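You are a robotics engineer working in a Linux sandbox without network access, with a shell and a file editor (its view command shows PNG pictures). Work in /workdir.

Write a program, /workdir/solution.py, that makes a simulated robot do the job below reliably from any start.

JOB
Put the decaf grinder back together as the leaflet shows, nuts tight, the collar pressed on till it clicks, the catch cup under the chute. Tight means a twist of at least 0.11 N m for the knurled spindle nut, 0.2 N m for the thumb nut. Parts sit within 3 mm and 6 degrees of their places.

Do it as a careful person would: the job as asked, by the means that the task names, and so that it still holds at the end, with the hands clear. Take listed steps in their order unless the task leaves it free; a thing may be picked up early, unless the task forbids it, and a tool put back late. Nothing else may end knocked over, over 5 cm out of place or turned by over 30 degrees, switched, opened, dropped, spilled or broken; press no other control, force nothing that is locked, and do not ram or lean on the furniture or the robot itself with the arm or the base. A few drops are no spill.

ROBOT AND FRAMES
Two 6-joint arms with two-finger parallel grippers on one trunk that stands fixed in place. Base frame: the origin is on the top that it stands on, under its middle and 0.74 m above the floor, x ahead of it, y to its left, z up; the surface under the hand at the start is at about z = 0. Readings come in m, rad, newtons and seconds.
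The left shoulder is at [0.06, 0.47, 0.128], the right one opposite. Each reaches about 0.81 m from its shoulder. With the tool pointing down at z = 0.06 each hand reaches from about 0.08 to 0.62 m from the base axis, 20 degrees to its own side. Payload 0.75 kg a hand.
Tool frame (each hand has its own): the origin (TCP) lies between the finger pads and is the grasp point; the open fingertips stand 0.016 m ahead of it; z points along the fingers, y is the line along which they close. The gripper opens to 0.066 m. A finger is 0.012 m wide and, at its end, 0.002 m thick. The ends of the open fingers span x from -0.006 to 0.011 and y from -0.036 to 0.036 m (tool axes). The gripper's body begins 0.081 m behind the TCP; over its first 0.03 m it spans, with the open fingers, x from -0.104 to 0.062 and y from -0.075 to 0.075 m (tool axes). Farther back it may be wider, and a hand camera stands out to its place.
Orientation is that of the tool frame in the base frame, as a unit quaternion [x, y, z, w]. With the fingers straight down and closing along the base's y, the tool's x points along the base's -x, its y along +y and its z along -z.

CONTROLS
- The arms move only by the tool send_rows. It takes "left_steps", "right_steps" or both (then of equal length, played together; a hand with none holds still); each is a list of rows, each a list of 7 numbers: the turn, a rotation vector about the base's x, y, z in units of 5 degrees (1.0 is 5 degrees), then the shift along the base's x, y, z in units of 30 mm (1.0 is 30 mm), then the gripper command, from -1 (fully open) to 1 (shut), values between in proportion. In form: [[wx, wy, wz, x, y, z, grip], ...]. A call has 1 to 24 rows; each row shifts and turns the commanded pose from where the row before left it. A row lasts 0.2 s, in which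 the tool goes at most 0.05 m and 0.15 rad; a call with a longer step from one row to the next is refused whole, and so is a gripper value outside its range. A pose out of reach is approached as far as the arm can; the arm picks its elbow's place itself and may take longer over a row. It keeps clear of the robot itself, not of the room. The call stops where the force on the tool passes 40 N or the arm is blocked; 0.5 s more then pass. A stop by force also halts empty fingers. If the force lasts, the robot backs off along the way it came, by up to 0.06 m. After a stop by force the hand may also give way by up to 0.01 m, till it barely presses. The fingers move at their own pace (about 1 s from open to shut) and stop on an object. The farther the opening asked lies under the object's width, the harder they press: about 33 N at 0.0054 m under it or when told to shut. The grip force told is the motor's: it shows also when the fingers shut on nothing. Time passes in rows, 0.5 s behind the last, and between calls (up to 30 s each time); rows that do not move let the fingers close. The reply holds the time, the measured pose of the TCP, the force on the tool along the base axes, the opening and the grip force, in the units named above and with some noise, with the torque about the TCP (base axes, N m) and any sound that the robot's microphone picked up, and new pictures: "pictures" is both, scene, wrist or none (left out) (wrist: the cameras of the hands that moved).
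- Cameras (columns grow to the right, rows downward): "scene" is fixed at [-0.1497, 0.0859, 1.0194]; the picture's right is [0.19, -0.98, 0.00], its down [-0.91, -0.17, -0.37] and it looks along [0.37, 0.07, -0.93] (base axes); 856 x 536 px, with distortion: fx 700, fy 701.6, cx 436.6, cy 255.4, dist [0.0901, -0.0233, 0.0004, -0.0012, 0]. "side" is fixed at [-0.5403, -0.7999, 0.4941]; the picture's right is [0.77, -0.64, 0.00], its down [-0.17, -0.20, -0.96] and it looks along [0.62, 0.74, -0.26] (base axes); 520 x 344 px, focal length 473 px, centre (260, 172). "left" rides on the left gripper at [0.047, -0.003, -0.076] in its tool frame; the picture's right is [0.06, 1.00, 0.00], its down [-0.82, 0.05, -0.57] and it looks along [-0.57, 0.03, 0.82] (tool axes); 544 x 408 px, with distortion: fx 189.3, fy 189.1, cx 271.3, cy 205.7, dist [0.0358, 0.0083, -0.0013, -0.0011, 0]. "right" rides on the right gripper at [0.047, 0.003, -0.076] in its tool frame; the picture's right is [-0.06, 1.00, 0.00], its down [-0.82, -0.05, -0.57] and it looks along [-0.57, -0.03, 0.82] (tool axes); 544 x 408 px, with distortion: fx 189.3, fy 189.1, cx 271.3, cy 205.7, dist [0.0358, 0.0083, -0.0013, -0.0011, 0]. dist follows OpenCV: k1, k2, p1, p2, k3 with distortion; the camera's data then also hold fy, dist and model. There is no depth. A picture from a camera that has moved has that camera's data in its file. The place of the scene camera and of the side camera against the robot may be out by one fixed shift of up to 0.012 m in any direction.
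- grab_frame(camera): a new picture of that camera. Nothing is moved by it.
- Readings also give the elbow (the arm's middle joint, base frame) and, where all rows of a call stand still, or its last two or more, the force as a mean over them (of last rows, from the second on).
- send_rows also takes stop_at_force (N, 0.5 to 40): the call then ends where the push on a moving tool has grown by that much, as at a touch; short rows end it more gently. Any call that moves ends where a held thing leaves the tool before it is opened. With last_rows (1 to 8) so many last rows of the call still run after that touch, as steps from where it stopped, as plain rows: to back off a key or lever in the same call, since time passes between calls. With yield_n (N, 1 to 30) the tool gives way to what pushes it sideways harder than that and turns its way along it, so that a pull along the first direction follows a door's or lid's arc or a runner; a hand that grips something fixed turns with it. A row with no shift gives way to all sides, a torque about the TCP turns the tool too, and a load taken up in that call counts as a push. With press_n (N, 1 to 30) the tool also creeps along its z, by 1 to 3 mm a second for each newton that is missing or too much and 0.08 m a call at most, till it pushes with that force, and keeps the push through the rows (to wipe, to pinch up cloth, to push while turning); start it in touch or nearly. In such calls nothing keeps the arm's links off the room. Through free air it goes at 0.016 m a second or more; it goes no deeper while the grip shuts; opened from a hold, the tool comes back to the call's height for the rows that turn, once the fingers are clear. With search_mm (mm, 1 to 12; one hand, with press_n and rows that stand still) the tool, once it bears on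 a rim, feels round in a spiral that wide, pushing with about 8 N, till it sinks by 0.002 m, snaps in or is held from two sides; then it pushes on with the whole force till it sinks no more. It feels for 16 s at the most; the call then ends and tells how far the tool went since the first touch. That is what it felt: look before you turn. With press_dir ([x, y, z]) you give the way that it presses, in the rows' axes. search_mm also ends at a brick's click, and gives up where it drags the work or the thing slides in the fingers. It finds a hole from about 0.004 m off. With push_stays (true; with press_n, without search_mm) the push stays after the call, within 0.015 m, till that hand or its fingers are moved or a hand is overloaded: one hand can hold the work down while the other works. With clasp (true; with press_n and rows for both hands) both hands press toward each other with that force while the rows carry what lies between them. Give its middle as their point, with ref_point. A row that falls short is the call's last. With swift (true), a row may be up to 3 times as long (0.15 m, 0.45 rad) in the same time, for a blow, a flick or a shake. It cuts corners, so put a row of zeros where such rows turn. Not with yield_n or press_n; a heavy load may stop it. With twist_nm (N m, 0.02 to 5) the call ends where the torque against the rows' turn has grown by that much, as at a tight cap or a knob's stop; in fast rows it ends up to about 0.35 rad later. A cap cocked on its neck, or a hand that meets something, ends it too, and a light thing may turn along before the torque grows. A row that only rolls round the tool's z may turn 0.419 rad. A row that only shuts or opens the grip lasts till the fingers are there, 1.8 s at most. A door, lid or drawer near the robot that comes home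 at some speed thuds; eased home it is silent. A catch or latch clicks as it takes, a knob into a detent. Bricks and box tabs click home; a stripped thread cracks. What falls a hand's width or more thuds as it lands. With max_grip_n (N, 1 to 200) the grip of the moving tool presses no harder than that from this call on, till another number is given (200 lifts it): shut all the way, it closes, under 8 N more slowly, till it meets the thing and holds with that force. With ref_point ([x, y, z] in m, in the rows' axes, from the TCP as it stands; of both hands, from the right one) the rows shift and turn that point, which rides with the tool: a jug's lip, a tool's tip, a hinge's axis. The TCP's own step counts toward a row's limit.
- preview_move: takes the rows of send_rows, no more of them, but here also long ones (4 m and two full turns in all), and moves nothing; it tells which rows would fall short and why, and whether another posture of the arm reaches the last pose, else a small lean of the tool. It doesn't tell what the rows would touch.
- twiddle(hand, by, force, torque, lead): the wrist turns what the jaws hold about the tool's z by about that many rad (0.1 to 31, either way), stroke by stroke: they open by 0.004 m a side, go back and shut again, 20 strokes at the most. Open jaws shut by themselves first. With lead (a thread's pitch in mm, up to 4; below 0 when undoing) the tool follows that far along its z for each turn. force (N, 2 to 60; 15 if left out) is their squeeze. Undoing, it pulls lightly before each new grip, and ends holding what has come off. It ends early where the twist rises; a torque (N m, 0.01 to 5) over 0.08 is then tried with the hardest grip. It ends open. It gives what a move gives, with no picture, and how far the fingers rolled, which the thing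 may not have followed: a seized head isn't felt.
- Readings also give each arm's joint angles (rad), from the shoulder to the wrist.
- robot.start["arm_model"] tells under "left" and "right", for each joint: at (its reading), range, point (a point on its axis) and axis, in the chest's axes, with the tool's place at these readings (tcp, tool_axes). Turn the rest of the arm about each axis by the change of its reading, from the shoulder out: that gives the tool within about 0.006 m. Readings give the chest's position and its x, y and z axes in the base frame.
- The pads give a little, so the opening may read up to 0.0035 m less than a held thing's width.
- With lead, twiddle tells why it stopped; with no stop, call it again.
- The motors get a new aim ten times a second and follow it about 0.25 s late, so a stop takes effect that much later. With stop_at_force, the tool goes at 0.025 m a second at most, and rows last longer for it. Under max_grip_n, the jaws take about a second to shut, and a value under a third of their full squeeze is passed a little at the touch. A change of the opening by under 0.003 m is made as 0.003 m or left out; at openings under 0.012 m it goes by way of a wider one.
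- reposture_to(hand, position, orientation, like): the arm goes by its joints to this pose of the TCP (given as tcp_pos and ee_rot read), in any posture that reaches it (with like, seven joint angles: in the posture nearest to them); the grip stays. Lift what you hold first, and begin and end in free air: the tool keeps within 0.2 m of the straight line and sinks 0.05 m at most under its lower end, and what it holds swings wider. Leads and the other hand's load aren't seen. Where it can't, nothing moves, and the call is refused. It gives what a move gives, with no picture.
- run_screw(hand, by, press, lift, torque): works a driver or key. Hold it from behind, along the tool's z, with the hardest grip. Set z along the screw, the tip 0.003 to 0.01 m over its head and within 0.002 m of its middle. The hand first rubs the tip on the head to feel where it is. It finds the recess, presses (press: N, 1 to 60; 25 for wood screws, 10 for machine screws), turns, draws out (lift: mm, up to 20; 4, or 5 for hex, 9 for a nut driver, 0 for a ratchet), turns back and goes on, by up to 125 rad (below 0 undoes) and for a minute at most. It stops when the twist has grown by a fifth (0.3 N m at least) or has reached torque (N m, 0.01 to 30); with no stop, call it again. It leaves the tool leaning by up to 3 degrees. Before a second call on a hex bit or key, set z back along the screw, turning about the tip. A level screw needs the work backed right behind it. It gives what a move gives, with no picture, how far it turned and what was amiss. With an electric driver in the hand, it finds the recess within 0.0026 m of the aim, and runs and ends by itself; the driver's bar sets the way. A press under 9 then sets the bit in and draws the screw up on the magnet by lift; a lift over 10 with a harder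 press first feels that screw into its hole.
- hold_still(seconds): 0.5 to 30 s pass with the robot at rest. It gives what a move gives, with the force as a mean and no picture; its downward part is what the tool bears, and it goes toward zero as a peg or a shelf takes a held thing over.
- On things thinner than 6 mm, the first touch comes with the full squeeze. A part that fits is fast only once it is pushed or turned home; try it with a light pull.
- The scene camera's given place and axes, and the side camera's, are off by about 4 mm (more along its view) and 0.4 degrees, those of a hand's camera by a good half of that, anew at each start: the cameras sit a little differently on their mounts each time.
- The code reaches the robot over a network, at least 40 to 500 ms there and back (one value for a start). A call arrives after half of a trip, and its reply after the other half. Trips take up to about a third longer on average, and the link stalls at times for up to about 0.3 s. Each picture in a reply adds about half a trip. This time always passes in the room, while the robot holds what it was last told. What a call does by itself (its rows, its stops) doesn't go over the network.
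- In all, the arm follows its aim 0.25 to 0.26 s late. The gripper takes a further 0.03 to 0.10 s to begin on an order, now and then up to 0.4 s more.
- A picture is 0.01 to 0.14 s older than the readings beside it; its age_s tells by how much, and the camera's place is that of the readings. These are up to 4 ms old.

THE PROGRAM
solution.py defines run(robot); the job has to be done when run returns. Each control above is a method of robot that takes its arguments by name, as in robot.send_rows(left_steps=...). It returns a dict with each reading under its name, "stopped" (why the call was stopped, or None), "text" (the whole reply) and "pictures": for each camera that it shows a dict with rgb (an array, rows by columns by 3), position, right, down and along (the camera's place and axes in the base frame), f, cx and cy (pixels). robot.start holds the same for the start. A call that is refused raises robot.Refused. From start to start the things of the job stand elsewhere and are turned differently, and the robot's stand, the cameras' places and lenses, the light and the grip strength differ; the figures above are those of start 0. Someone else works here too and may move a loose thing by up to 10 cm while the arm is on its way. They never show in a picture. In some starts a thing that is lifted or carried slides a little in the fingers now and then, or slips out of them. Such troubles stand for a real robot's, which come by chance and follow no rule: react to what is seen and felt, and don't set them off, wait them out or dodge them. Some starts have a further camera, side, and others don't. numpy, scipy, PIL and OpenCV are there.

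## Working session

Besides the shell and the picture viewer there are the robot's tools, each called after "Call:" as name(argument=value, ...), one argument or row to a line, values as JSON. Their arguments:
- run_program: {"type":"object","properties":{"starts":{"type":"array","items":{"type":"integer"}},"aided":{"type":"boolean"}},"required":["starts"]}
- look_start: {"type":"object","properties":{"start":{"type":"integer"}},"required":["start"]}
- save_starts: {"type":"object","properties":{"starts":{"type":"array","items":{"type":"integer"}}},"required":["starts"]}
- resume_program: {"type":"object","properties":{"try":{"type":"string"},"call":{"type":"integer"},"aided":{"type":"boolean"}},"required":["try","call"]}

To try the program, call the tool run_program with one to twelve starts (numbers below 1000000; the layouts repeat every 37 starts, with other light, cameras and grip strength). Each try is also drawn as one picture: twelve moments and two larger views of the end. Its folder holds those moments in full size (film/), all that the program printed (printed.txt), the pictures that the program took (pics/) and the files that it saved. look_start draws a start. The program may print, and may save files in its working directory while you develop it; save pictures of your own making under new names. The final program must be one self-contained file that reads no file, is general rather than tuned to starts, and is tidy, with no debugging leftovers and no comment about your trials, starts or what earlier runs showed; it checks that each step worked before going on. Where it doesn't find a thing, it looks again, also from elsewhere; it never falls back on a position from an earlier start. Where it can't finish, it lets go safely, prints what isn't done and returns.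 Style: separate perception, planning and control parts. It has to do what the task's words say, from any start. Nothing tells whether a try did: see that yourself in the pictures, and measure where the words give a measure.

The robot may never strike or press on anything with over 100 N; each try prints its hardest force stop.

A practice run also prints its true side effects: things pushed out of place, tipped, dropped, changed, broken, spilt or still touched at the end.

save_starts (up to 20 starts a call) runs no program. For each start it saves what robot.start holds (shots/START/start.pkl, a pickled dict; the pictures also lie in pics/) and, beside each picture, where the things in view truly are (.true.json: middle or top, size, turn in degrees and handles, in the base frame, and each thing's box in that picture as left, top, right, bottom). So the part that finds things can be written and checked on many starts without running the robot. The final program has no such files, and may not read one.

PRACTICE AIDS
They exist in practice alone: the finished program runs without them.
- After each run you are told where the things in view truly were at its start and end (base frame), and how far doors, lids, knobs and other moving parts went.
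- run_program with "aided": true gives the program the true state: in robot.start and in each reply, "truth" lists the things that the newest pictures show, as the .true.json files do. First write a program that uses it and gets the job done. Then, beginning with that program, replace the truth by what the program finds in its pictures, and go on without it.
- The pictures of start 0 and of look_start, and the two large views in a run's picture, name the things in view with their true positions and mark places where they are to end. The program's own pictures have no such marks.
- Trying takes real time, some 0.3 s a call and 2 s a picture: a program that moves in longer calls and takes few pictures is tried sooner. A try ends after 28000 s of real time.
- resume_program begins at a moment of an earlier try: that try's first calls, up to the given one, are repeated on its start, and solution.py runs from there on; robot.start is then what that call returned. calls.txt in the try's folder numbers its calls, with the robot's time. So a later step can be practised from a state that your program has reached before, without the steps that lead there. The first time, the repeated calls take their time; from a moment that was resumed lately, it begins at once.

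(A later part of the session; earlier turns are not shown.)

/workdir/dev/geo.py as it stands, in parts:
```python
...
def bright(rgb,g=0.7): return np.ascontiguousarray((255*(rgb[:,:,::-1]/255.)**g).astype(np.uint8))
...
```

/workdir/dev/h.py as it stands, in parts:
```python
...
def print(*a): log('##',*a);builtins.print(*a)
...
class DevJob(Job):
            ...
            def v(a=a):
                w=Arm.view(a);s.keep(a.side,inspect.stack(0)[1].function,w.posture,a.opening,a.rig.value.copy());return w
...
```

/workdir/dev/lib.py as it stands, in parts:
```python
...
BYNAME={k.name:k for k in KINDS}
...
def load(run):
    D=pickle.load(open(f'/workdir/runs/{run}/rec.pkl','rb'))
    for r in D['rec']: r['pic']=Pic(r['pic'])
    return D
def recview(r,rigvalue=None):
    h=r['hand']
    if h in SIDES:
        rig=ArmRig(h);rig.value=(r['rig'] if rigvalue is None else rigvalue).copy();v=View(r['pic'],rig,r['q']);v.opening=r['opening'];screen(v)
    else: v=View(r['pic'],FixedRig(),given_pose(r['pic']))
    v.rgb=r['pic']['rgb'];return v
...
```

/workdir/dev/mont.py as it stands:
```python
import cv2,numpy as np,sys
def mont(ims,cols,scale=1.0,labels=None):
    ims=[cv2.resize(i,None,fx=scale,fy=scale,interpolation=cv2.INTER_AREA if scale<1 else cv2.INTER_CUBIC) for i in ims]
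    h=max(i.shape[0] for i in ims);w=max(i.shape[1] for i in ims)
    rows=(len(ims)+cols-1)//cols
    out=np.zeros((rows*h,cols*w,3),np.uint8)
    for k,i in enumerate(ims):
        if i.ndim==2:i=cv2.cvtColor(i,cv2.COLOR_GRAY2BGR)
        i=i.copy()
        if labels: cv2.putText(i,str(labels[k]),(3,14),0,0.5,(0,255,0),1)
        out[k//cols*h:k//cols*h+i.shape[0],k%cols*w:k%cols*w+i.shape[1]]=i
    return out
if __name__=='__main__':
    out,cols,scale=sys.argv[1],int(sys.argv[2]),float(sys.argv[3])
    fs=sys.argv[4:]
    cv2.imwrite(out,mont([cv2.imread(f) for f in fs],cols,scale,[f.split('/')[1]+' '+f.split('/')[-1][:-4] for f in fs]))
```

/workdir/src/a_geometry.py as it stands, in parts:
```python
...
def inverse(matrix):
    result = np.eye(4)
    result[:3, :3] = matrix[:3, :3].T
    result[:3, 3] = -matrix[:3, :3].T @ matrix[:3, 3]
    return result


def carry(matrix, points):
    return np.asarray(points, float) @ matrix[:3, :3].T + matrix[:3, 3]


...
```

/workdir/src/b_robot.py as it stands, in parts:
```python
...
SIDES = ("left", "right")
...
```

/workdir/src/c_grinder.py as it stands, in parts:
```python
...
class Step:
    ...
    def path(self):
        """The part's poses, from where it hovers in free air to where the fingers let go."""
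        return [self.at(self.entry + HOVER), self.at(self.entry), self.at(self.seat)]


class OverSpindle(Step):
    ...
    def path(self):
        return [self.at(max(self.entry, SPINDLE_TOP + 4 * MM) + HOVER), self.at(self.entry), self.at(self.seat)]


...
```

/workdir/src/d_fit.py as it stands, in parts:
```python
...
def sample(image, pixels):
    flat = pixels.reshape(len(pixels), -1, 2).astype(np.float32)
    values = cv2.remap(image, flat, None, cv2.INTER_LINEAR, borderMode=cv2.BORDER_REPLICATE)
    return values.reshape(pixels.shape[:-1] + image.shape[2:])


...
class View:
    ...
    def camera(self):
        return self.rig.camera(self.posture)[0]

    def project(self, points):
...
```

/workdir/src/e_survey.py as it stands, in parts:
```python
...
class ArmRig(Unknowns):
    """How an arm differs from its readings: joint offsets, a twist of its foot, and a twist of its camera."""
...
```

```bash
cd /workdir; cat src/p_job.py src/z_run.py; cat dev/h.py dev/r.py dev/mk.sh
```

```text
# ======================================================================================================================
# Control: both arms at the bench
# ======================================================================================================================

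@dataclass
class Load:
    """A part in a hand, with its pose in the tool frame as it was taken and as it was last seen."""
    arm: Arm
    kind: Kind
    tilt: float
    taken: np.ndarray
    held: np.ndarray
    slid: bool = False

    @property
    def place(self):
        return self.arm.tool @ self.held

    def tool_for(self, place):
        return place @ inverse(self.held)

    def points(self):
        return carry(self.held, self.kind.corners)


class Hands:
    """Looks round the bench, takes parts up and sets them down. One arm works while the other rests."""

    def __init__(self, robot):
        self.robot = robot
        self.arms = {side: Arm(robot, side) for side in SIDES}
        self.bench = Bench()
        self.planner = Planner(self.bench, self.arms)
        self.scene_rig = FixedRig()
        self.tours, self.close_views = 0, []
        self.load, self.failed = None, []

    def move(self, arm, tool):
        """Takes an arm along a free route to a pose."""
        cargo = self.load.points() if self.load and self.load.arm is arm else None
        for _ in range(3):
            if not arm.anchored:
                arm.anchor()
            opening = max(arm.opening, (1 - arm.grip) * FULL_OPENING / 2)
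            room = self.planner.room(arm, other_rests=False)
            course = room.route(tool, opening, cargo)
            if course is not None and not arm.travel(course):
                return
            arm.glide(room.way_out(opening, cargo))
        raise Mishap(f"the {arm.side} arm finds no free route")

    def rest(self, arm):
        if np.linalg.norm(arm.tool[:3, 3] - rest_pose(arm.side)[:3, 3]) > 0.04:
            self.move(arm, rest_pose(arm.side))

    def go(self, arm, tool):
        self.rest(self.planner.other(arm))
        self.move(arm, tool)

    def rise_and_rest(self):
        for arm in self.arms.values():
            arm.anchor()
            if arm.tool[2, 3] < 0.22:
                arm.glide(lifted(arm.tool, 0.26 - arm.tool[2, 3]), pace=1.0)
        for side in SIDES[::-1]:
            self.rest(self.arms[side])

    def find_motor(self):
        """Looks for the motor with the scene camera, and with the left hand's where that fails."""
        picture = self.robot.grab_frame(camera="scene")["pictures"]["scene"]
        if self.bench.find_motor(View(picture, self.scene_rig, given_pose(picture))) or self.bench.motor is not None:
            return
        for number, arm in product(range(2), self.arms.values()):
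            for tool in self.planner.tour(arm, number):
                self.go(arm, tool)
                if self.bench.find_motor(arm.view()):
                    return
        raise Stuck("the grinder's motor is not to be found")

    def look_round(self):
        """Takes both hands' cameras over the bench. That shows where the hands truly are, and where the parts stand."""
        views, self.close_views = self.close_views, []
        self.find_motor()
        self.bench.motor_touched()
        for arm in self.arms.values():
            arm.grip, sightings = -1.0, 0
            for number, tool in enumerate(self.planner.tour(arm, self.tours)):
                self.go(arm, tool)
                views.append(arm.view())
                if self.tours == 0 and number < 2:
                    self.bench.sight_fingers(views[-1], arm.opening)
                sightings += self.bench.sight_motor(views[-1]) is not None
            if sightings < 2 and self.tours == 0:
                raise Mishap(f"the {arm.side} camera does not find the motor")
        self.tours += 1
        self.bench.take_stock(views, [step.kind for step in STEPS if step not in self.bench.fitted])

    def sight(self, arm, thing):
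        view = arm.view()
        if not self.bench.sight_thing(view, thing):
            self.close_views = [view]
            raise Mishap(f"the {thing.kind.name} is not where it was seen")

    def choose(self, step, thing):
        """The easiest plan for a part that the robot agrees to, and if possible none that has failed before.

        Where there is none, a close look may show that there is room after all.
        """
        plans = self.planner.plans(step, thing)
        plans.sort(key=lambda plan: plan.cost + 5 * sum(map(plan.resembles, self.failed)))
        refused = []
        for plan in plans:
            arm = plan.arm
            if len(refused) > 30 or (arm, plan.yaw, plan.tilt, plan.lift) in refused:
                continue
            refused.append((arm, plan.yaw, plan.tilt, plan.lift))
            self.rest(self.planner.other(arm))
            arm.grip = 1 - 2 * open_width(plan.kind) / FULL_OPENING
            course = self.planner.room(arm).route(plan.lookout(thing.spot.pose()), max(arm.opening, open_width(plan.kind)))
            if course is not None and arm.can_reach([*course, arm.rig.joints(plan.grasp(thing.spot.pose()))]):
                return plan
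        if thing.measured or (peek := self.planner.peek(thing)) is None:
            raise Mishap(f"no hand can get at the {thing.kind.name}")
        self.go(*peek)
        self.sight(peek[0], thing)
        return self.choose(step, thing)

    def approach(self, step, thing):
        """Brings a hand over a part and measures it there. Returns the plan for taking it."""
        kind = thing.kind
        for _ in range(3):
            plan = self.choose(step, thing)
            arm, before = plan.arm, thing.spot.value.copy()
            self.go(arm, plan.lookout(thing.spot.pose()))
            self.sight(arm, thing)
            turn = wrapped(thing.spot.value[2] - before[2], kind.period) if kind.period else 0.0
            plan.yaw += turn
            cost = self.planner.room(arm, thing).cost([plan.grasp(thing.spot.pose())], open_width(kind))
            if abs(turn) < 0.15 and cost < plan.cost + 6:
                return plan
        raise Mishap(f"there is no room to take the {kind.name}")

    def close_on(self, plan, thing):
        """Comes down round a part, with a last look on the way, and shuts the fingers. Tells whether they hold it."""
        arm, kind = plan.arm, thing.kind
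        arm.glide(withdrawn(plan.grasp(thing.spot.pose()), rise(kind) - 0.02))
        self.sight(arm, thing)
        if kind is SWEEPER:
            plan.yaw += wrapped(thing.spot.value[2] + plan.skew - plan.yaw, kind.period)
        grasp, tolerance = plan.grasp(thing.spot.pose()), 0.0008 if kind.radius < 0.02 else 0.0014
        arm.sink_to(withdrawn(grasp, rise(kind) - 0.026), tolerance=0.0015, slack=0.003)
        if kind.height - kind.tip > 0.015:
            arm.glide(withdrawn(grasp, 0.006), pace=0.3)
        if arm.sink_to(grasp, tolerance, slack=1.3 * tolerance) < 2.5 * tolerance:
            arm.open_to(0.0)
        if -0.005 < arm.opening - kind.width < 0.003:
            return True
        arm.open_to(open_width(kind))
        arm.glide(withdrawn(arm.tool, rise(kind)))
        return False

    def pick(self, plan, thing):
        arm, kind = plan.arm, thing.kind
        if not any(self.close_on(plan, thing) for _ in range(3)):
            self.failed.append(plan)
            raise Mishap(f"the fingers did not get hold of the {kind.name}")
        held = inverse(arm.tool) @ thing.spot.pose()
        held = pose((held[1, 2] / held[2, 2], 0, 0)) @ held
        held[1, 3] = 0.0
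        self.bench.things.remove(thing)
        self.load = Load(arm, kind, plan.tilt, held, held)
        arm.glide(withdrawn(lifted(arm.tool, 0.008), 0.022))
        self.check_hold()

    def check_hold(self):
        if self.load.arm.opening < self.load.kind.width - 0.008:
            raise Slipped(f"the {self.load.kind.name} has slipped out of the fingers")

    def look_at_load(self, proof=GOOD_FIT):
        """Measures how the part lies in the fingers. Returns the view."""
        load = self.load
        self.check_hold()
        view = load.arm.view()
        load.held, moved = self.bench.sight_load(view, load.kind, load.taken, proof)
        change = twist_between(load.taken, load.held)
        load.slid = moved and (np.hypot(*change[:2]) > 0.08 or np.linalg.norm(change[3:]) > 0.005)
        view.screens += [(solid, inverse(load.arm.rig.mount()) @ load.held) for solid in load.kind.solids]
        return view

    def let_go(self, arm, kind, height):
        """Opens the fingers, and draws the hand back till they are this far above where they were."""
        arm.anchor()
        if self.load:
            self.check_hold()
        arm.open_to(release_width(kind))
        self.load = None
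        arm.glide(arm.tool @ upright(z=height / min(arm.tool[2, 2], -0.7)))

    def set_down(self, wished=None):
        """Stands the part on the table, at the wished place if that is free, else at another."""
        load, arm, kind = self.load, self.load.arm, self.load.kind
        self.rest(self.planner.other(arm))
        place = self.planner.parking(arm, kind, load.held, wished)
        if place is None:
            raise Stuck(f"there is no place to set the {kind.name} down")
        self.go(arm, load.tool_for(lifted(place, HOVER)))
        self.look_at_load()
        clear = 0.012 if load.slid else 0.005
        arm.sink_to(load.tool_for(lifted(place, clear)), tolerance=0.002, slack=0.002)
        arm.feel((clear + 0.012) * DOWN, give=0.002)
        standing = Thing(kind, Spot(*load.place[:2, 3], heading(load.place[:, 0])))
        self.let_go(arm, kind, rise(kind))
        self.bench.things.append(standing)

    def fetch(self, step):
        """Gets the step's part into the hand that is to fit it."""
        for _ in range(3):
            things = [thing for thing in self.bench.things if thing.kind is step.kind]
            if not things:
                raise Mishap(f"the {step.kind.name} is not to be seen")
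            thing = min(things, key=lambda thing: gap(thing.spot.value, SHOULDER["left"]))
            plan = self.approach(step, thing)
            self.pick(plan, thing)
            if plan.relay is None:
                return
            self.set_down(plan.relay)
        raise Mishap(f"the {step.kind.name} cannot be brought into reach")


# ======================================================================================================================
# The job
# ======================================================================================================================

class Job(Hands):
    """Goes through the leaflet's steps."""
    NUDGES = [*circle(1.1 * MM, count=6)[[0, 3, 1, 4, 2, 5], :2], *circle(2.2 * MM, count=8)[[0, 4, 2, 6, 1, 5, 3, 7], :2]]
    TRIES = 7
    nudges = None

    def motor_near(self, view, step):
        """The motor's upright pose, such that the step's place is where this view has it."""
        self.bench.motor_touched()
        seen = self.bench.sight_motor(view)
        if seen is None:
            return self.bench.motor.pose()
        entry = step.at(step.entry)
        return upright(*carry(seen, entry[:3, 3]), heading(seen[:, 0])) @ inverse(entry)

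    def take_aim(self, step):
        """Measures the part in the fingers and the motor in one picture. Returns the motor's pose."""
        view = self.look_at_load()
        if self.load.slid:
            raise Mishap(f"the {step.kind.name} has slid in the fingers")
        return self.motor_near(view, step)

    def present(self, step):
        """Holds the part over its place. Returns the turn about its own axis with which it is to go there."""
        load = self.load
        cost, yaw = self.planner.fitting(self.planner.room(load.arm), step, load.held, load.tilt)
        if cost == np.inf:
            raise Mishap(f"the {step.kind.name} cannot be fitted as it is held")
        self.go(load.arm, load.tool_for(self.bench.motor.pose() @ step.path()[0] @ upright(yaw=yaw)))
        return upright(yaw=yaw)

    def lower(self, step, goal):
        """Lets the part down from its entry till it rests. Tells whether its foot has come to the height goal."""
        load, arm = self.load, self.load.arm

        def down_to(height):
            return (load.place[2, 3] - height) * DOWN

        free = arm.feel(down_to(max(step.entry - 0.008, goal - 0.006)))
        if free and step.entry - goal > 0.02:
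            arm.glide(pose(shift=down_to(goal + 0.006)) @ arm.tool, pace=0.25, learn=False)
        if free:
            arm.feel(down_to(goal - 0.008))
        self.look_at_load(SURE_FIT)
        if load.slid and (load.place[2, 2] < np.cos(0.1) or load.place[2, 3] > goal + 0.003):
            raise Mishap(f"the {step.kind.name} has slid in the fingers")
        return load.place[2, 3] < goal + min(0.0045, 0.0018 + 0.17 * (step.entry - goal))

    def insert(self, step, turn, goal, takes=None):
        """Puts the part down to the height goal, and tries beside its place where it meets a rim.

        takes: a further test of each try, as a function of the motor's pose.
        """
        load, arm = self.load, self.load.arm
        motor = self.take_aim(step)
        for number, nudge in enumerate([(0, 0), (0, 0), *islice(self.nudges, 6)]):
            def tool_at(height):
                return load.tool_for(motor @ upright(*nudge) @ step.at(height) @ turn)

            arm.glide(tool_at(step.entry + 0.009), pace=0.3)
            if number < 2 or number % 3 == 0:
                motor = self.take_aim(step)
            arm.sink_to(tool_at(step.entry + 0.003))
            if self.lower(step, goal) and (takes is None or takes(motor)):
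                return
            arm.glide(lifted(arm.tool, max(0.002, step.entry + 0.007 - load.place[2, 3])), pace=0.25)
        raise Mishap(f"the {step.kind.name} does not go into its place")

    def screw(self, step, turn):
        arm = self.load.arm
        room, lean = self.planner.room(arm), self.planner.lean(arm, step)

        def locate(height):
            self.bench.shape.cover(step, height)
            return self.motor_near(arm.view(), step)

        runner = NutRunner(arm, step, lean, self.planner.arc(room, step, 0.0, lean), locate)
        last_yaw = self.planner.arc(room, step, self.load.tilt)[1]
        self.insert(step, turn, step.start, lambda motor: runner.engage(motor, last_yaw))
        self.load = None
        runner.run()

    def press(self, step, turn):
        """Sets the part on, and presses it ever harder till it clicks."""
        arm = self.load.arm
        arm.heard = ""
        self.insert(step, turn, step.seat + 0.003)
        arm.anchor()
        rest = arm.joints + arm.lag.lead(arm.joints, np.array([0, 1, 1, 0, 0, 0]))
        for force in np.arange(6, 40, 3):
            if "snap" in arm.heard or "click" in arm.heard:
                return
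            if arm.push(force * DOWN, rest):
                break
        if not arm.is_held_down():
            raise Mishap(f"the {step.kind.name} has not clicked")

    def slide(self, step, turn):
        """Slides the part in just above its floor, trims its place by eye, and lets it down."""
        load, arm = self.load, self.load.arm
        *_, outside, inside = (place @ turn for place in step.path())
        motor = self.take_aim(step)
        arm.glide(load.tool_for(motor @ lifted(outside, 0.02)), pace=0.4)
        motor = self.take_aim(step)
        arm.sink_to(load.tool_for(motor @ outside), slack=0.001)
        motor = self.take_aim(step)
        arm.glide(load.tool_for(motor @ upright(y=-0.005) @ inside), pace=0.2, learn=False)
        for _ in range(5):
            arm.step(load.tool_for(motor @ inside), learn=False)
            motor = self.take_aim(step)
            if gap(load.place[:3, 3], (motor @ inside)[:3, 3]) < 0.0012:
                break
        arm.feel((load.place[2, 3] - step.seat + 0.004) * DOWN, stride=0.001, give=0.0015)
        if gap(load.place[:3, 3], (motor @ inside)[:3, 3]) > 0.0025:
            raise Mishap(f"the {step.kind.name} does not go into its place")

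    def back_out(self, step):
        """Takes the part back to where it hovered."""
        load, hover = self.load, self.bench.motor.pose() @ step.path()[0]
        shift = hover[:3, 3] - load.place[:3, 3]
        if isinstance(step, Sliding):
            load.arm.glide(pose(shift=shift * [1, 1, 0]) @ lifted(load.arm.tool, 0.001), pace=0.25)
        load.arm.glide(lifted(load.arm.tool, max(0.002, shift[2])), pace=0.3)

    def put_in_place(self, step):
        arm, turn = self.load.arm, self.present(step)
        try:
            if isinstance(step, Sliding):
                self.slide(step, turn)
            elif isinstance(step, Screwing):
                self.screw(step, turn)
            elif isinstance(step, Clicking):
                self.press(step, turn)
            else:
                self.insert(step, turn, step.seat)
        except Mishap:
            if self.load:
                self.back_out(step)
            raise
        self.let_go(arm, step.kind, step.kind.height - step.kind.tip + 0.012)
        self.bench.add_fitted(step)

    def recover(self, mishap):
        """Empties the hands after a mishap. Tells whether the bench is still as it is known."""
        known = self.load is not None and not isinstance(mishap, Slipped)
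        try:
            if known:
                self.set_down()
        except Slipped:
            known = False
        self.load = None
        return known

    def fit(self, step):
        known, self.nudges, self.failed = self.tours > 0, cycle(self.NUDGES), []
        for _ in range(self.TRIES):
            try:
                if not known:
                    self.look_round()
                self.fetch(step)
                self.put_in_place(step)
                return
            except Mishap as mishap:
                print(f"Trying again: {mishap}.")
                known = self.recover(mishap)
        raise Stuck(f"the {step.kind.name} could not be fitted")

    def clear_away(self):
        """Sets down what is still held, and takes both hands away from the work."""
        if self.load:
            self.recover(None)
        for arm in self.arms.values():
            if arm.grip == 1:
                arm.open_to(min(arm.opening + 0.01, FULL_OPENING))
            self.rest(arm)

    def do(self):
        self.rise_and_rest()
        for step in STEPS:
            self.fit(step)


def run(robot):
    job = Job(robot)
    for part in (job.do, job.clear_away):
        try:
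            part()
        except (Stuck, Mishap, robot.Refused) as trouble:
            print(f"Stopped: {trouble}.")
    left = [step.kind.name for step in STEPS if step not in job.bench.fitted]
    print(f"Not fitted: {', '.join(left)}." if left else "The grinder is back together.")
# ---- dev harness
import pickle,time,traceback,inspect,builtins
np.set_printoptions(precision=2,suppress=True,linewidth=200)
BYNAME={k.name:k for k in KINDS}
_LOG=None
def log(*a):
    global _LOG
    _LOG=_LOG or open('log.txt','w');builtins.print(*a,file=_LOG,flush=True)
def print(*a): log('##',*a);builtins.print(*a)
class Log:
    def __init__(s,robot,start):
        s.r=robot;s.start=start;s.Refused=robot.Refused;s.truth={};s.n=0;s.trace=[];s.note(start);s.keys=set(start)
    def note(s,r):
        for n in {t['name'] for t in r.get('truth') or []}: s.truth[n]=[dict(t,call=s.n) for t in r['truth'] if t['name']==n]
    def __getattr__(s,k):
        def f(**kw):
            r=getattr(s.r,k)(**kw);s.n+=1;s.note(r);s.last=r
            s.trace.append((s.n,k,kw,{a:b for a,b in r.items() if a not in('pictures','text','truth')}))
            if k=='preview_move' and 'every row is in reach' not in r['text']: log('   preview:',r['text'][20:120].replace('\n',' '))
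            if k in('send_rows','reposture_to'):
                new={a:r[a] for a in set(r)-s.keys if 'mean force' not in a and 'allow' not in a and 'so far' not in a}
                new={a:b for a,b in new.items() if 'torque' not in str(b)}
                if new or r['stopped'] and 'torque' not in r['stopped']: log('   call',s.n,str(new)[:170],r['stopped'])
            return r
        return f
class DevJob(Job):
    def __init__(s,robot,start=None):
        s.r=Log(robot,start or robot.start);super().__init__(s.r);s.rec=[];s.t0=time.time();s.marks={};s.hook();s.now=''
    def hook(s):
        for a in s.arms.values():
            def f(course,a=a,**k):
                q0=a.joints;r=Arm.follow(a,course,**k)
                s.r.trace[-1][3]['lag']=dict(side=a.side,q0=q0,q=a.joints,aim=a.aim,way=a.way.copy(),goal=course[-1],ok=k.get('learn',True) and a.anchored and not r,by=inspect.stack(0)[1].function);return r
            def v(a=a):
                w=Arm.view(a);s.keep(a.side,inspect.stack(0)[1].function,w.posture,a.opening,a.rig.value.copy());return w
            a.follow=f;a.view=v
    def keep(s,cam,tag,q,opening=None,rig=None):
        p=dict(s.r.last['pictures'][cam]);p['jpg']=cv2.imencode('.jpg',p.pop('rgb'),[cv2.IMWRITE_JPEG_QUALITY,97,cv2.IMWRITE_JPEG_SAMPLING_FACTOR,cv2.IMWRITE_JPEG_SAMPLING_FACTOR_444])[1]
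        s.rec.append(dict(tag=tag+' '+(s.load.kind.name if s.load else s.now),hand=cam,pic=p,q=q,opening=opening,truth=dict(s.r.truth),rig=rig,call=s.r.n,tour=s.tours,
            held=s.load and s.load.taken.copy(),motor=s.bench.motor and s.bench.motor.value.copy(),fitted=len(s.bench.fitted)))
    def tru(s,kind,near=None):
        L=s.r.truth.get(kind.name)
        if not L:return ''
        m=s.r.truth['grinder motor'][0];t=min(L,key=lambda t:gap(t['centre'],m['centre'] if near is None else near))
        loc=carry(inverse(upright(*m['centre'][:2],0,np.radians(m['yaw']))),t['centre'])*1000
        return f"TRUE {t['centre'][:2]} local {loc[:2].round(1)} z {t['foot_top_z']} tilt {t['tilt']} yaw {t['yaw']} (age {s.r.n-t['call']})"
    def look_at_load(s,*a):
        v=super().look_at_load(*a);l=s.bench.last
        log(f'  {s.r.n} load q {l[0]:.2f} {l[1]:.2f} px {l[2]:.1f} {(l[3]*1000).round(0)}',s.load.arm.opening,'SLID' if s.load.slid else '',s.tru(s.load.kind,s.load.place[:3,3]) if l[2]>2 else '');return v
    def motor_near(s,view,step):
        b=s.bench.motor.pose();m=super().motor_near(view,step);l=s.bench.last
        log(f'  {s.r.n} motor q {l[0]:.2f} share {l[1]:.2f} moved {(twist_between(b@step.at(step.entry),m@step.at(step.entry))[2:]*1000).round(1)}');return m
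    def lower(s,step,goal):
        r=super().lower(step,goal);log(f'  {s.r.n} lower {r} foot {s.load.place[2,3]*1000:.1f} goal {goal*1000:.1f} F {s.load.arm.force}');return r
    def pick(s,plan,thing):
        log(f'  {s.r.n} plan',plan.arm.side,f'cost {plan.cost:.1f} yaw {plan.yaw:.2f} tilt {plan.tilt} lift {plan.lift} skew {plan.skew}',None if plan.relay is None else plan.relay[:2,3],'at',thing.spot.value*1000,[t['centre'] for t in s.r.truth.get(thing.kind.name,[])]);super().pick(plan,thing)
    def sight(s,arm,thing):
        try: super().sight(arm,thing)
        finally:
            if s.bench.last<.55: log(f'  {s.r.n} sight q {s.bench.last:.2f}',thing.spot.value*1000,[t['centre'] for t in s.r.truth.get(thing.kind.name,[])])
    def close_on(s,plan,thing):
        r=super().close_on(plan,thing)
        if not r: log(f'  {s.r.n} close_on failed')
        return r
    def recover(s,m):
        r=super().recover(m)
        if isinstance(m,Slipped):
            s.r.grab_frame(camera='scene');s.keep('scene','slip',None);log('   SLIP',s.r.truth.get(s.now))
        return r
    def look_round(s):
        super().look_round();s.r.grab_frame(camera='scene');s.keep('scene','after',None)
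        log(f'  {s.r.n} stock',' '.join(f"{t.kind.name.split()[-1][:4]} {t.score:.2f}"+(f"/{min(gap(t.spot.value,u['centre']) for u in s.r.truth[t.kind.name])*1000:.0f}" if t.kind.name in s.r.truth else '') for t in s.bench.things),len(s.bench.things),'of',13-len(s.bench.fitted))
        for k in KINDS:
            for t in s.r.truth.get(k.name,[]):
                if t['tilt']>8: log('   TIPPED',t)
    def put_in_place(s,step):
        super().put_in_place(step);log(f'  {s.r.n} fitted',s.tru(step.kind,carry(s.bench.motor.pose(),[*step.place,0])))
    def fit(s,step):
        s.now=step.kind.name;log(f'== {step.kind.name} call {s.r.n} real {time.time()-s.t0:.0f}s');s.mark(STEPS.index(step));super().fit(step)
    def mark(s,i):
        if s.tours: s.marks[i]=(s.r.n,pickle.dumps(dict(rigs={h:a.rig.value for h,a in s.arms.items()},lag={h:(a.lag.state,a.lag.doubt) for h,a in s.arms.items()},motor=s.bench.motor.value,leaflet=s.bench.leaflet,clutter=[c.points for c in s.bench.clutter],
            things=[(t.kind.name,t.spot.value) for t in s.bench.things],grip={h:a.grip for h,a in s.arms.items()})))
    def restore(s,O,i):
        for h,a in s.arms.items():
            a.rig.value=O['rigs'][h].copy();a.lag.state,a.lag.doubt=O['lag'][h];a.grip=O['grip'][h];a.rig.guess=a.rig.value.copy();a.rig.spread=a.rig.spread*.05
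        b=s.bench;b.motor=Spot(*O['motor'],.001,.005);b.leaflet=O['leaflet'];b.things=[Thing(BYNAME[n],Spot(*v)) for n,v in O['things']];b.clutter=[Solid(c) for c in O['clutter']];s.tours=1
        for st in STEPS[:i]: b.add_fitted(st)
        s.r.keys|=set(s.r.start)
    def save(s):
        pickle.dump(dict(rec=s.rec,trace=s.r.trace,marks=s.marks,spot=s.bench.motor and s.bench.motor.value,rigs={h:a.rig.value for h,a in s.arms.items()}),open('rec.pkl','wb'));print('calls',s.r.n,f'real {time.time()-s.t0:.0f}s')
def _wrap(name,fmt):
    old=getattr(NutRunner,name)
    def f(s,*a,**k):
        t=time.time();r=old(s,*a,**k);log(f'   {s.arm.robot.n} {name}',fmt(s,r),f'{time.time()-t:.0f}s');return r
    setattr(NutRunner,name,f)
_wrap('stroke',lambda s,r:f'{s.turned:.1f} twist {s.arm.twist:.2f} {r}')
_wrap('wring',lambda s,r:f'{np.array(s.last)} {s.arm.opening}')
_wrap('engage',lambda s,r:f'{r} turned {s.turned:.1f} arc {np.array(s.arc)}')
def dev_run(robot,cls=DevJob,old=None,i=0,steps=None):
    st=None
    if old:
        O=pickle.loads(pickle.load(open(f'/workdir/runs/{old}/rec.pkl','rb'))['marks'][i][1])
        st=robot.send_rows(left_steps=[[0]*6+[O['grip']['left']]],right_steps=[[0]*6+[O['grip']['right']]],pictures='both')
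    j=cls(robot,st)
    def work():
        if old:
            j.restore(O,i)
            for step in STEPS[i:steps]: j.fit(step)
        else: j.do()
    for part in (work,j.clear_away):
        try: part()
        except (Stuck,Mishap) as e: print('Stopped:',e)
        except Exception: log(traceback.format_exc());print(traceback.format_exc()[-300:])
    print('fitted',len(j.bench.fitted));j.save()
def run(robot): dev_run(robot)
#!/bin/bash
# mk.sh [dev files...] : builds solution.py
cd /workdir; cat src/[a-y]_*.py > solution.py; for f in "$@"; do cat $f >> solution.py; done; python3 -m py_compile solution.py && rm -rf __pycache__
```

```bash
cd /workdir; grep -h "SLIP" runs/03[0-5]*/log.txt | sed -E "s/'(box|size|handles|call)': [^]]*\]//g" | cut -c1-260; echo; grep -h TIPPED runs/035_start134/log.txt | head -1; cat dev/lib.py; cat dev/e_res.py; cat /tmp/ed.py
```

```text
   SLIP [{'name': 'sweeper', 'centre': [0.34, 0.125, 0.105], , 'yaw': -120.0, 'tilt': 180, 'foot_top_z': [0.1, 0.109], 
   SLIP [{'name': 'cone burr', 'centre': [0.293, 0.355, 0.01], , 'yaw': -62.0, 'tilt': 0, 'foot_top_z': [0.0, 0.02], 
   SLIP [{'name': 'cone burr', 'centre': [0.18, 0.282, 0.01], , 'yaw': -11.0, 'tilt': 0, 'foot_top_z': [0.0, 0.02], 
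   SLIP [{'name': 'thumb nut', 'centre': [0.333, 0.244, 0.007], , 'yaw': 24.0, 'tilt': 0, 'foot_top_z': [0.0, 0.014], , , 'yaw': -140.0, 'tilt': 0, 'foot_top_z': [0.0, 0.014], 
   SLIP [{'name': 'ring burr', 'centre': [0.412, -0.233, 0.014], , 'yaw': -129.0, 'tilt': 0, 'foot_top_z': [0.0, 0.028], 
   SLIP [{'name': 'catch cup', 'centre': [0.02, 0.323, 0.026], , 'yaw': 135.0, 'tilt': 90, 'foot_top_z': [-0.006, 0.059], 
   SLIP [{'name': 'thumb nut', 'centre': [0.518, -0.218, 0.007], , 'yaw': 25.0, 'tilt': 0, 'foot_top_z': [0.0, 0.014], , , 'yaw': -54.0, 'tilt': 0, 'foot_top_z': [0.108, 0.122], 
   SLIP [{'name': 'thumb nut', 'centre': [0.523, -0.217, 0.007], , 'yaw': 13.0, 'tilt': 0, 'foot_top_z': [0.0, 0.014], , , 'yaw': -54.0, 'tilt': 0, 'foot_top_z': [0.108, 0.122], 
   SLIP [{'name': 'ring burr', 'centre': [0.205, 0.072, 0.02], , 'yaw': 180.0, 'tilt': 17, 'foot_top_z': [-0.001, 0.041], 
   SLIP [{'name': 'ring burr', 'centre': [0.156, 0.091, 0.014], , 'yaw': -160.0, 'tilt': 0, 'foot_top_z': [0.0, 0.028], 
   SLIP [{'name': 'thumb nut', 'centre': [0.372, 0.412, 0.007], , 'yaw': -150.0, 'tilt': 180, 'foot_top_z': [0.0, 0.014], , , 'yaw': 110.0, 'tilt': 0, 'foot_top_z': [0.0, 0.014], 
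   SLIP [{'name': 'bean hopper', 'centre': [0.226, -0.005, 0.038], , 'yaw': -151.0, 'tilt': 0, 'foot_top_z': [0.0, 0.075], 
   SLIP [{'name': 'bean hopper', 'centre': [0.298, -0.102, 0.029], , 'yaw': -110.0, 'tilt': 90, 'foot_top_z': [-0.001, 0.059], 
   SLIP [{'name': 'thumb nut', 'centre': [0.371, 0.285, 0.115], , 'yaw': -97.0, 'tilt': 0, 'foot_top_z': [0.108, 0.122], , , 'yaw': 74.0, 'tilt': 0, 'foot_top_z': [0.026, 0.04], 

   TIPPED {'name': 'bean hopper', 'centre': [0.297, -0.105, 0.029], 'size': [0.058, 0.057, 0.075], 'yaw': 70.0, 'tilt': 90, 'foot_top_z': [-0.001, 0.06], 'call': 750}
"""dev: loads the source parts into one namespace + helpers"""
import glob,pickle,json,time,sys
sys.path.insert(0,'/workdir/dev')
for f in sorted(glob.glob('/workdir/src/[a-y]_*.py')): exec(compile(open(f).read(),f,'exec'))
from mont import mont
from geo import bright,zoom,things
np.set_printoptions(precision=2,suppress=True,linewidth=200)
BYNAME={k.name:k for k in KINDS}
def given(c):
    T=np.eye(4);R=np.array([c['right'],c['down'],c['along']],float).T;u,_,v=np.linalg.svd(R);T[:3,:3]=u@v;T[:3,3]=c['position'];return T
def oldview(r,rig):
    h=r['hand'];T=given(r['pic'])@inverse(camera_mount(h));T[:3,3]=r['read'][h+'_tcp_pos']
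    v=View(r['pic'],rig,backward(h,T));v.opening=r['read'][h+'_opening'];v.rgb=r['pic']['rgb'];return v
def screen(v): v.screens=[(FINGER_SOLID,inverse(v.rig.mount())@f) for f in finger_poses(v.opening)]
def dots(v,items,k=2,g=0.6):
    im=cv2.resize(bright(v.rgb,g),None,fx=k,fy=k,interpolation=cv2.INTER_CUBIC)
    for it in items:
        px=it if isinstance(it,np.ndarray) else Outline(v,*it).pixels
        for u in px: cv2.circle(im,tuple(np.round(((u+.5)*k-.5)*8).astype(int)),7,(0,255,0),-1,cv2.LINE_AA,3)
    return im
class Pic(dict):
    def __missing__(s,k):
        if k!='rgb': raise KeyError(k)
        return cv2.imdecode(s['jpg'],1)
def load(run):
    D=pickle.load(open(f'/workdir/runs/{run}/rec.pkl','rb'))
    for r in D['rec']: r['pic']=Pic(r['pic'])
    return D
def recview(r,rigvalue=None):
    h=r['hand']
    if h in SIDES:
        rig=ArmRig(h);rig.value=(r['rig'] if rigvalue is None else rigvalue).copy();v=View(r['pic'],rig,r['q']);v.opening=r['opening'];screen(v)
    else: v=View(r['pic'],FixedRig(),given_pose(r['pic']))
    v.rgb=r['pic']['rgb'];return v
def truepose(r,name,k=0):
    t=r['truth'][name][k];return upright(*t['centre'][:2],t['foot_top_z'][0],np.radians(t['yaw']))
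def run(robot): dev_run(robot,old='033_start72',i=7,steps=8)
def sub(f,a,b):
    p='/workdir/src/'+f+'.py';s=open(p).read();assert s.count(a)==1,(f,s.count(a),a[:60]);open(p,'w').write(s.replace(a,b))
```

```bash
cd /workdir; export OMP_NUM_THREADS=1 OPENBLAS_NUM_THREADS=1; cat dev/mont.py | head -20; grep -n "def zoom" -A8 dev/geo.py; cat > dev/t1.py <<'E'
exec(open('/workdir/dev/lib.py').read())
import os
best={}
for run in sorted(os.listdir('runs')):
    if run[:3] not in('030','031','033','035') or not os.path.exists(f'runs/{run}/rec.pkl'): continue
    D=load(run)
    for i,r in enumerate(D['rec']):
        if r['hand'] not in SIDES or r['tour']==0: continue
        rig=ArmRig(r['hand']);rig.value=r['rig'].copy();cam=rig.camera(r['q'])[0]
        for n,L in r['truth'].items():
            if n not in BYNAME: continue
            for k,t in enumerate(L):
                if t['tilt']>3 or abs(t['foot_top_z'][0])>.002 or r['call']-t['call']>0: continue
                p=carry(inverse(cam),t['centre']);d=np.linalg.norm(p)
                if p[2]<.03 or abs(p[0]/p[2])>1.1 or not -0.9<p[1]/p[2]<0.15: continue
                el=np.arcsin((cam[2,3]-t['centre'][2])/d)
                best.setdefault(n,[]).append((el+4*d,run,i,k,np.degrees(el),d))
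for n in best: best[n]=sorted(best[n])[:6];print(n,[(b[1][4:],b[2],round(b[4]),round(b[5],2)) for b in best[n][:3]])
pickle.dump(best,open('/tmp/flat.pkl','wb'))
E
python3 dev/t1.py
```

```text
import cv2,numpy as np,sys
def mont(ims,cols,scale=1.0,labels=None):
    ims=[cv2.resize(i,None,fx=scale,fy=scale,interpolation=cv2.INTER_AREA if scale<1 else cv2.INTER_CUBIC) for i in ims]
    h=max(i.shape[0] for i in ims);w=max(i.shape[1] for i in ims)
    rows=(len(ims)+cols-1)//cols
    out=np.zeros((rows*h,cols*w,3),np.uint8)
    for k,i in enumerate(ims):
        if i.ndim==2:i=cv2.cvtColor(i,cv2.COLOR_GRAY2BGR)
        i=i.copy()
        if labels: cv2.putText(i,str(labels[k]),(3,14),0,0.5,(0,255,0),1)
        out[k//cols*h:k//cols*h+i.shape[0],k%cols*w:k%cols*w+i.shape[1]]=i
    return out
if __name__=='__main__':
    out,cols,scale=sys.argv[1],int(sys.argv[2]),float(sys.argv[3])
    fs=sys.argv[4:]
    cv2.imwrite(out,mont([cv2.imread(f) for f in fs],cols,scale,[f.split('/')[1]+' '+f.split('/')[-1][:-4] for f in fs]))
25:def zoom(im,cx,cy,s,size):
26-    k=size/s
27-    M=np.array([[k,0,size/2-cx*k],[0,k,size/2-cy*k]])
28-    return cv2.warpAffine(im,M,(size,size),flags=cv2.INTER_CUBIC),M
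29-def ticks(im,M,step=10):
30-    k=M[0,0]
31-    for a in (0,1):
32-        lo=-M[a,2]/k; hi=(im.shape[1-a]-M[a,2])/k
33-        for v in range(int(np.ceil(lo/step))*step,int(hi),step):
sweeper [('start52', 20, 29, np.float64(0.2)), ('start52', 24, 26, np.float64(0.21)), ('start52', 45, 26, np.float64(0.22))]
knurled spindle nut [('start17', 79, 17, np.float64(0.24)), ('start52', 20, 37, np.float64(0.16)), ('start131', 51, 35, np.float64(0.18))]
brass bearing [('start72', 20, 53, np.float64(0.12)), ('start72', 26, 54, np.float64(0.12)), ('start52', 47, 54, np.float64(0.12))]
red bush [('start17', 80, 27, np.float64(0.12)), ('start17', 79, 33, np.float64(0.13)), ('start5', 26, 34, np.float64(0.19))]
ring burr [('start72', 98, 26, np.float64(0.17)), ('start1', 57, 30, np.float64(0.17)), ('start52', 24, 32, np.float64(0.16))]
thumb nut [('start72', 62, 29, np.float64(0.12)), ('start35', 58, 38, np.float64(0.13)), ('start72', 61, 36, np.float64(0.14))]
burr housing [('start50', 20, 30, np.float64(0.16)), ('start9', 56, 32, np.float64(0.16)), ('start50', 19, 36, np.float64(0.18))]
cone burr [('start12', 45, 32, np.float64(0.14)), ('start9', 20, 41, np.float64(0.15)), ('start133', 28, 43, np.float64(0.15))]
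grind collar [('start134', 76, 39, np.float64(0.13)), ('start134', 75, 42, np.float64(0.13)), ('start8', 54, 34, np.float64(0.17))]
catch cup [('start17', 80, 13, np.float64(0.13)), ('start17', 79, 20, np.float64(0.14)), ('start72', 63, 12, np.float64(0.18))]
knobbed lid [('start72', 63, 20, np.float64(0.15)), ('start1', 57, 23, np.float64(0.21)), ('start27', 58, 25, np.float64(0.21))]
bean hopper [('start53', 84, 26, np.float64(0.13)), ('start53', 83, 31, np.float64(0.15)), ('start16', 105, 34, np.float64(0.13))]
```

```bash
cd /workdir; export OMP_NUM_THREADS=1 OPENBLAS_NUM_THREADS=1; cat > dev/t2.py <<'E'
exec(open('/workdir/dev/lib.py').read())
best=pickle.load(open('/tmp/flat.pkl','rb'))
ims=[];lab=[]
def ortho(v,c,kind,size=330):
    """resample on the vertical plane through the axis, facing the camera"""
    cam=v.camera;d=np.r_[c[:2]-cam[:2,3],0];d/=np.linalg.norm(d);u=np.cross(d,[0,0,1]);ray=np.r_[c[:2],kind.height/2]-cam[:3,3];ray/=np.linalg.norm(ray);w=np.cross(u,ray)
    s=max(kind.radius*2.6,kind.height*1.5);g=(np.arange(size)/size-.5)*s
    P=np.r_[c[:2],kind.height/2]+g[None,:,None]*u-g[:,None,None]*w
    return sample(bright(v.rgb,.6).astype(np.float32),v.project(carry(inverse(cam),P))).clip(0,255).astype(np.uint8)
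for n in ['sweeper','cone burr','knurled spindle nut','thumb nut','ring burr','bean hopper','knobbed lid','catch cup']:
    for b in best[n][:2]:
        D=load(b[1]);r=D['rec'][b[2]];v=recview(r);c=np.array(r['truth'][n][b[3]]['centre'])
        ims.append(ortho(v,c,BYNAME[n],280)[...,::-1]);lab.append(f'{n} {b[4]:.0f}')
cv2.imwrite('/tmp/o.png',mont(ims,4,1,lab))
E
python3 dev/t2.py
```

```text
(no output)
```

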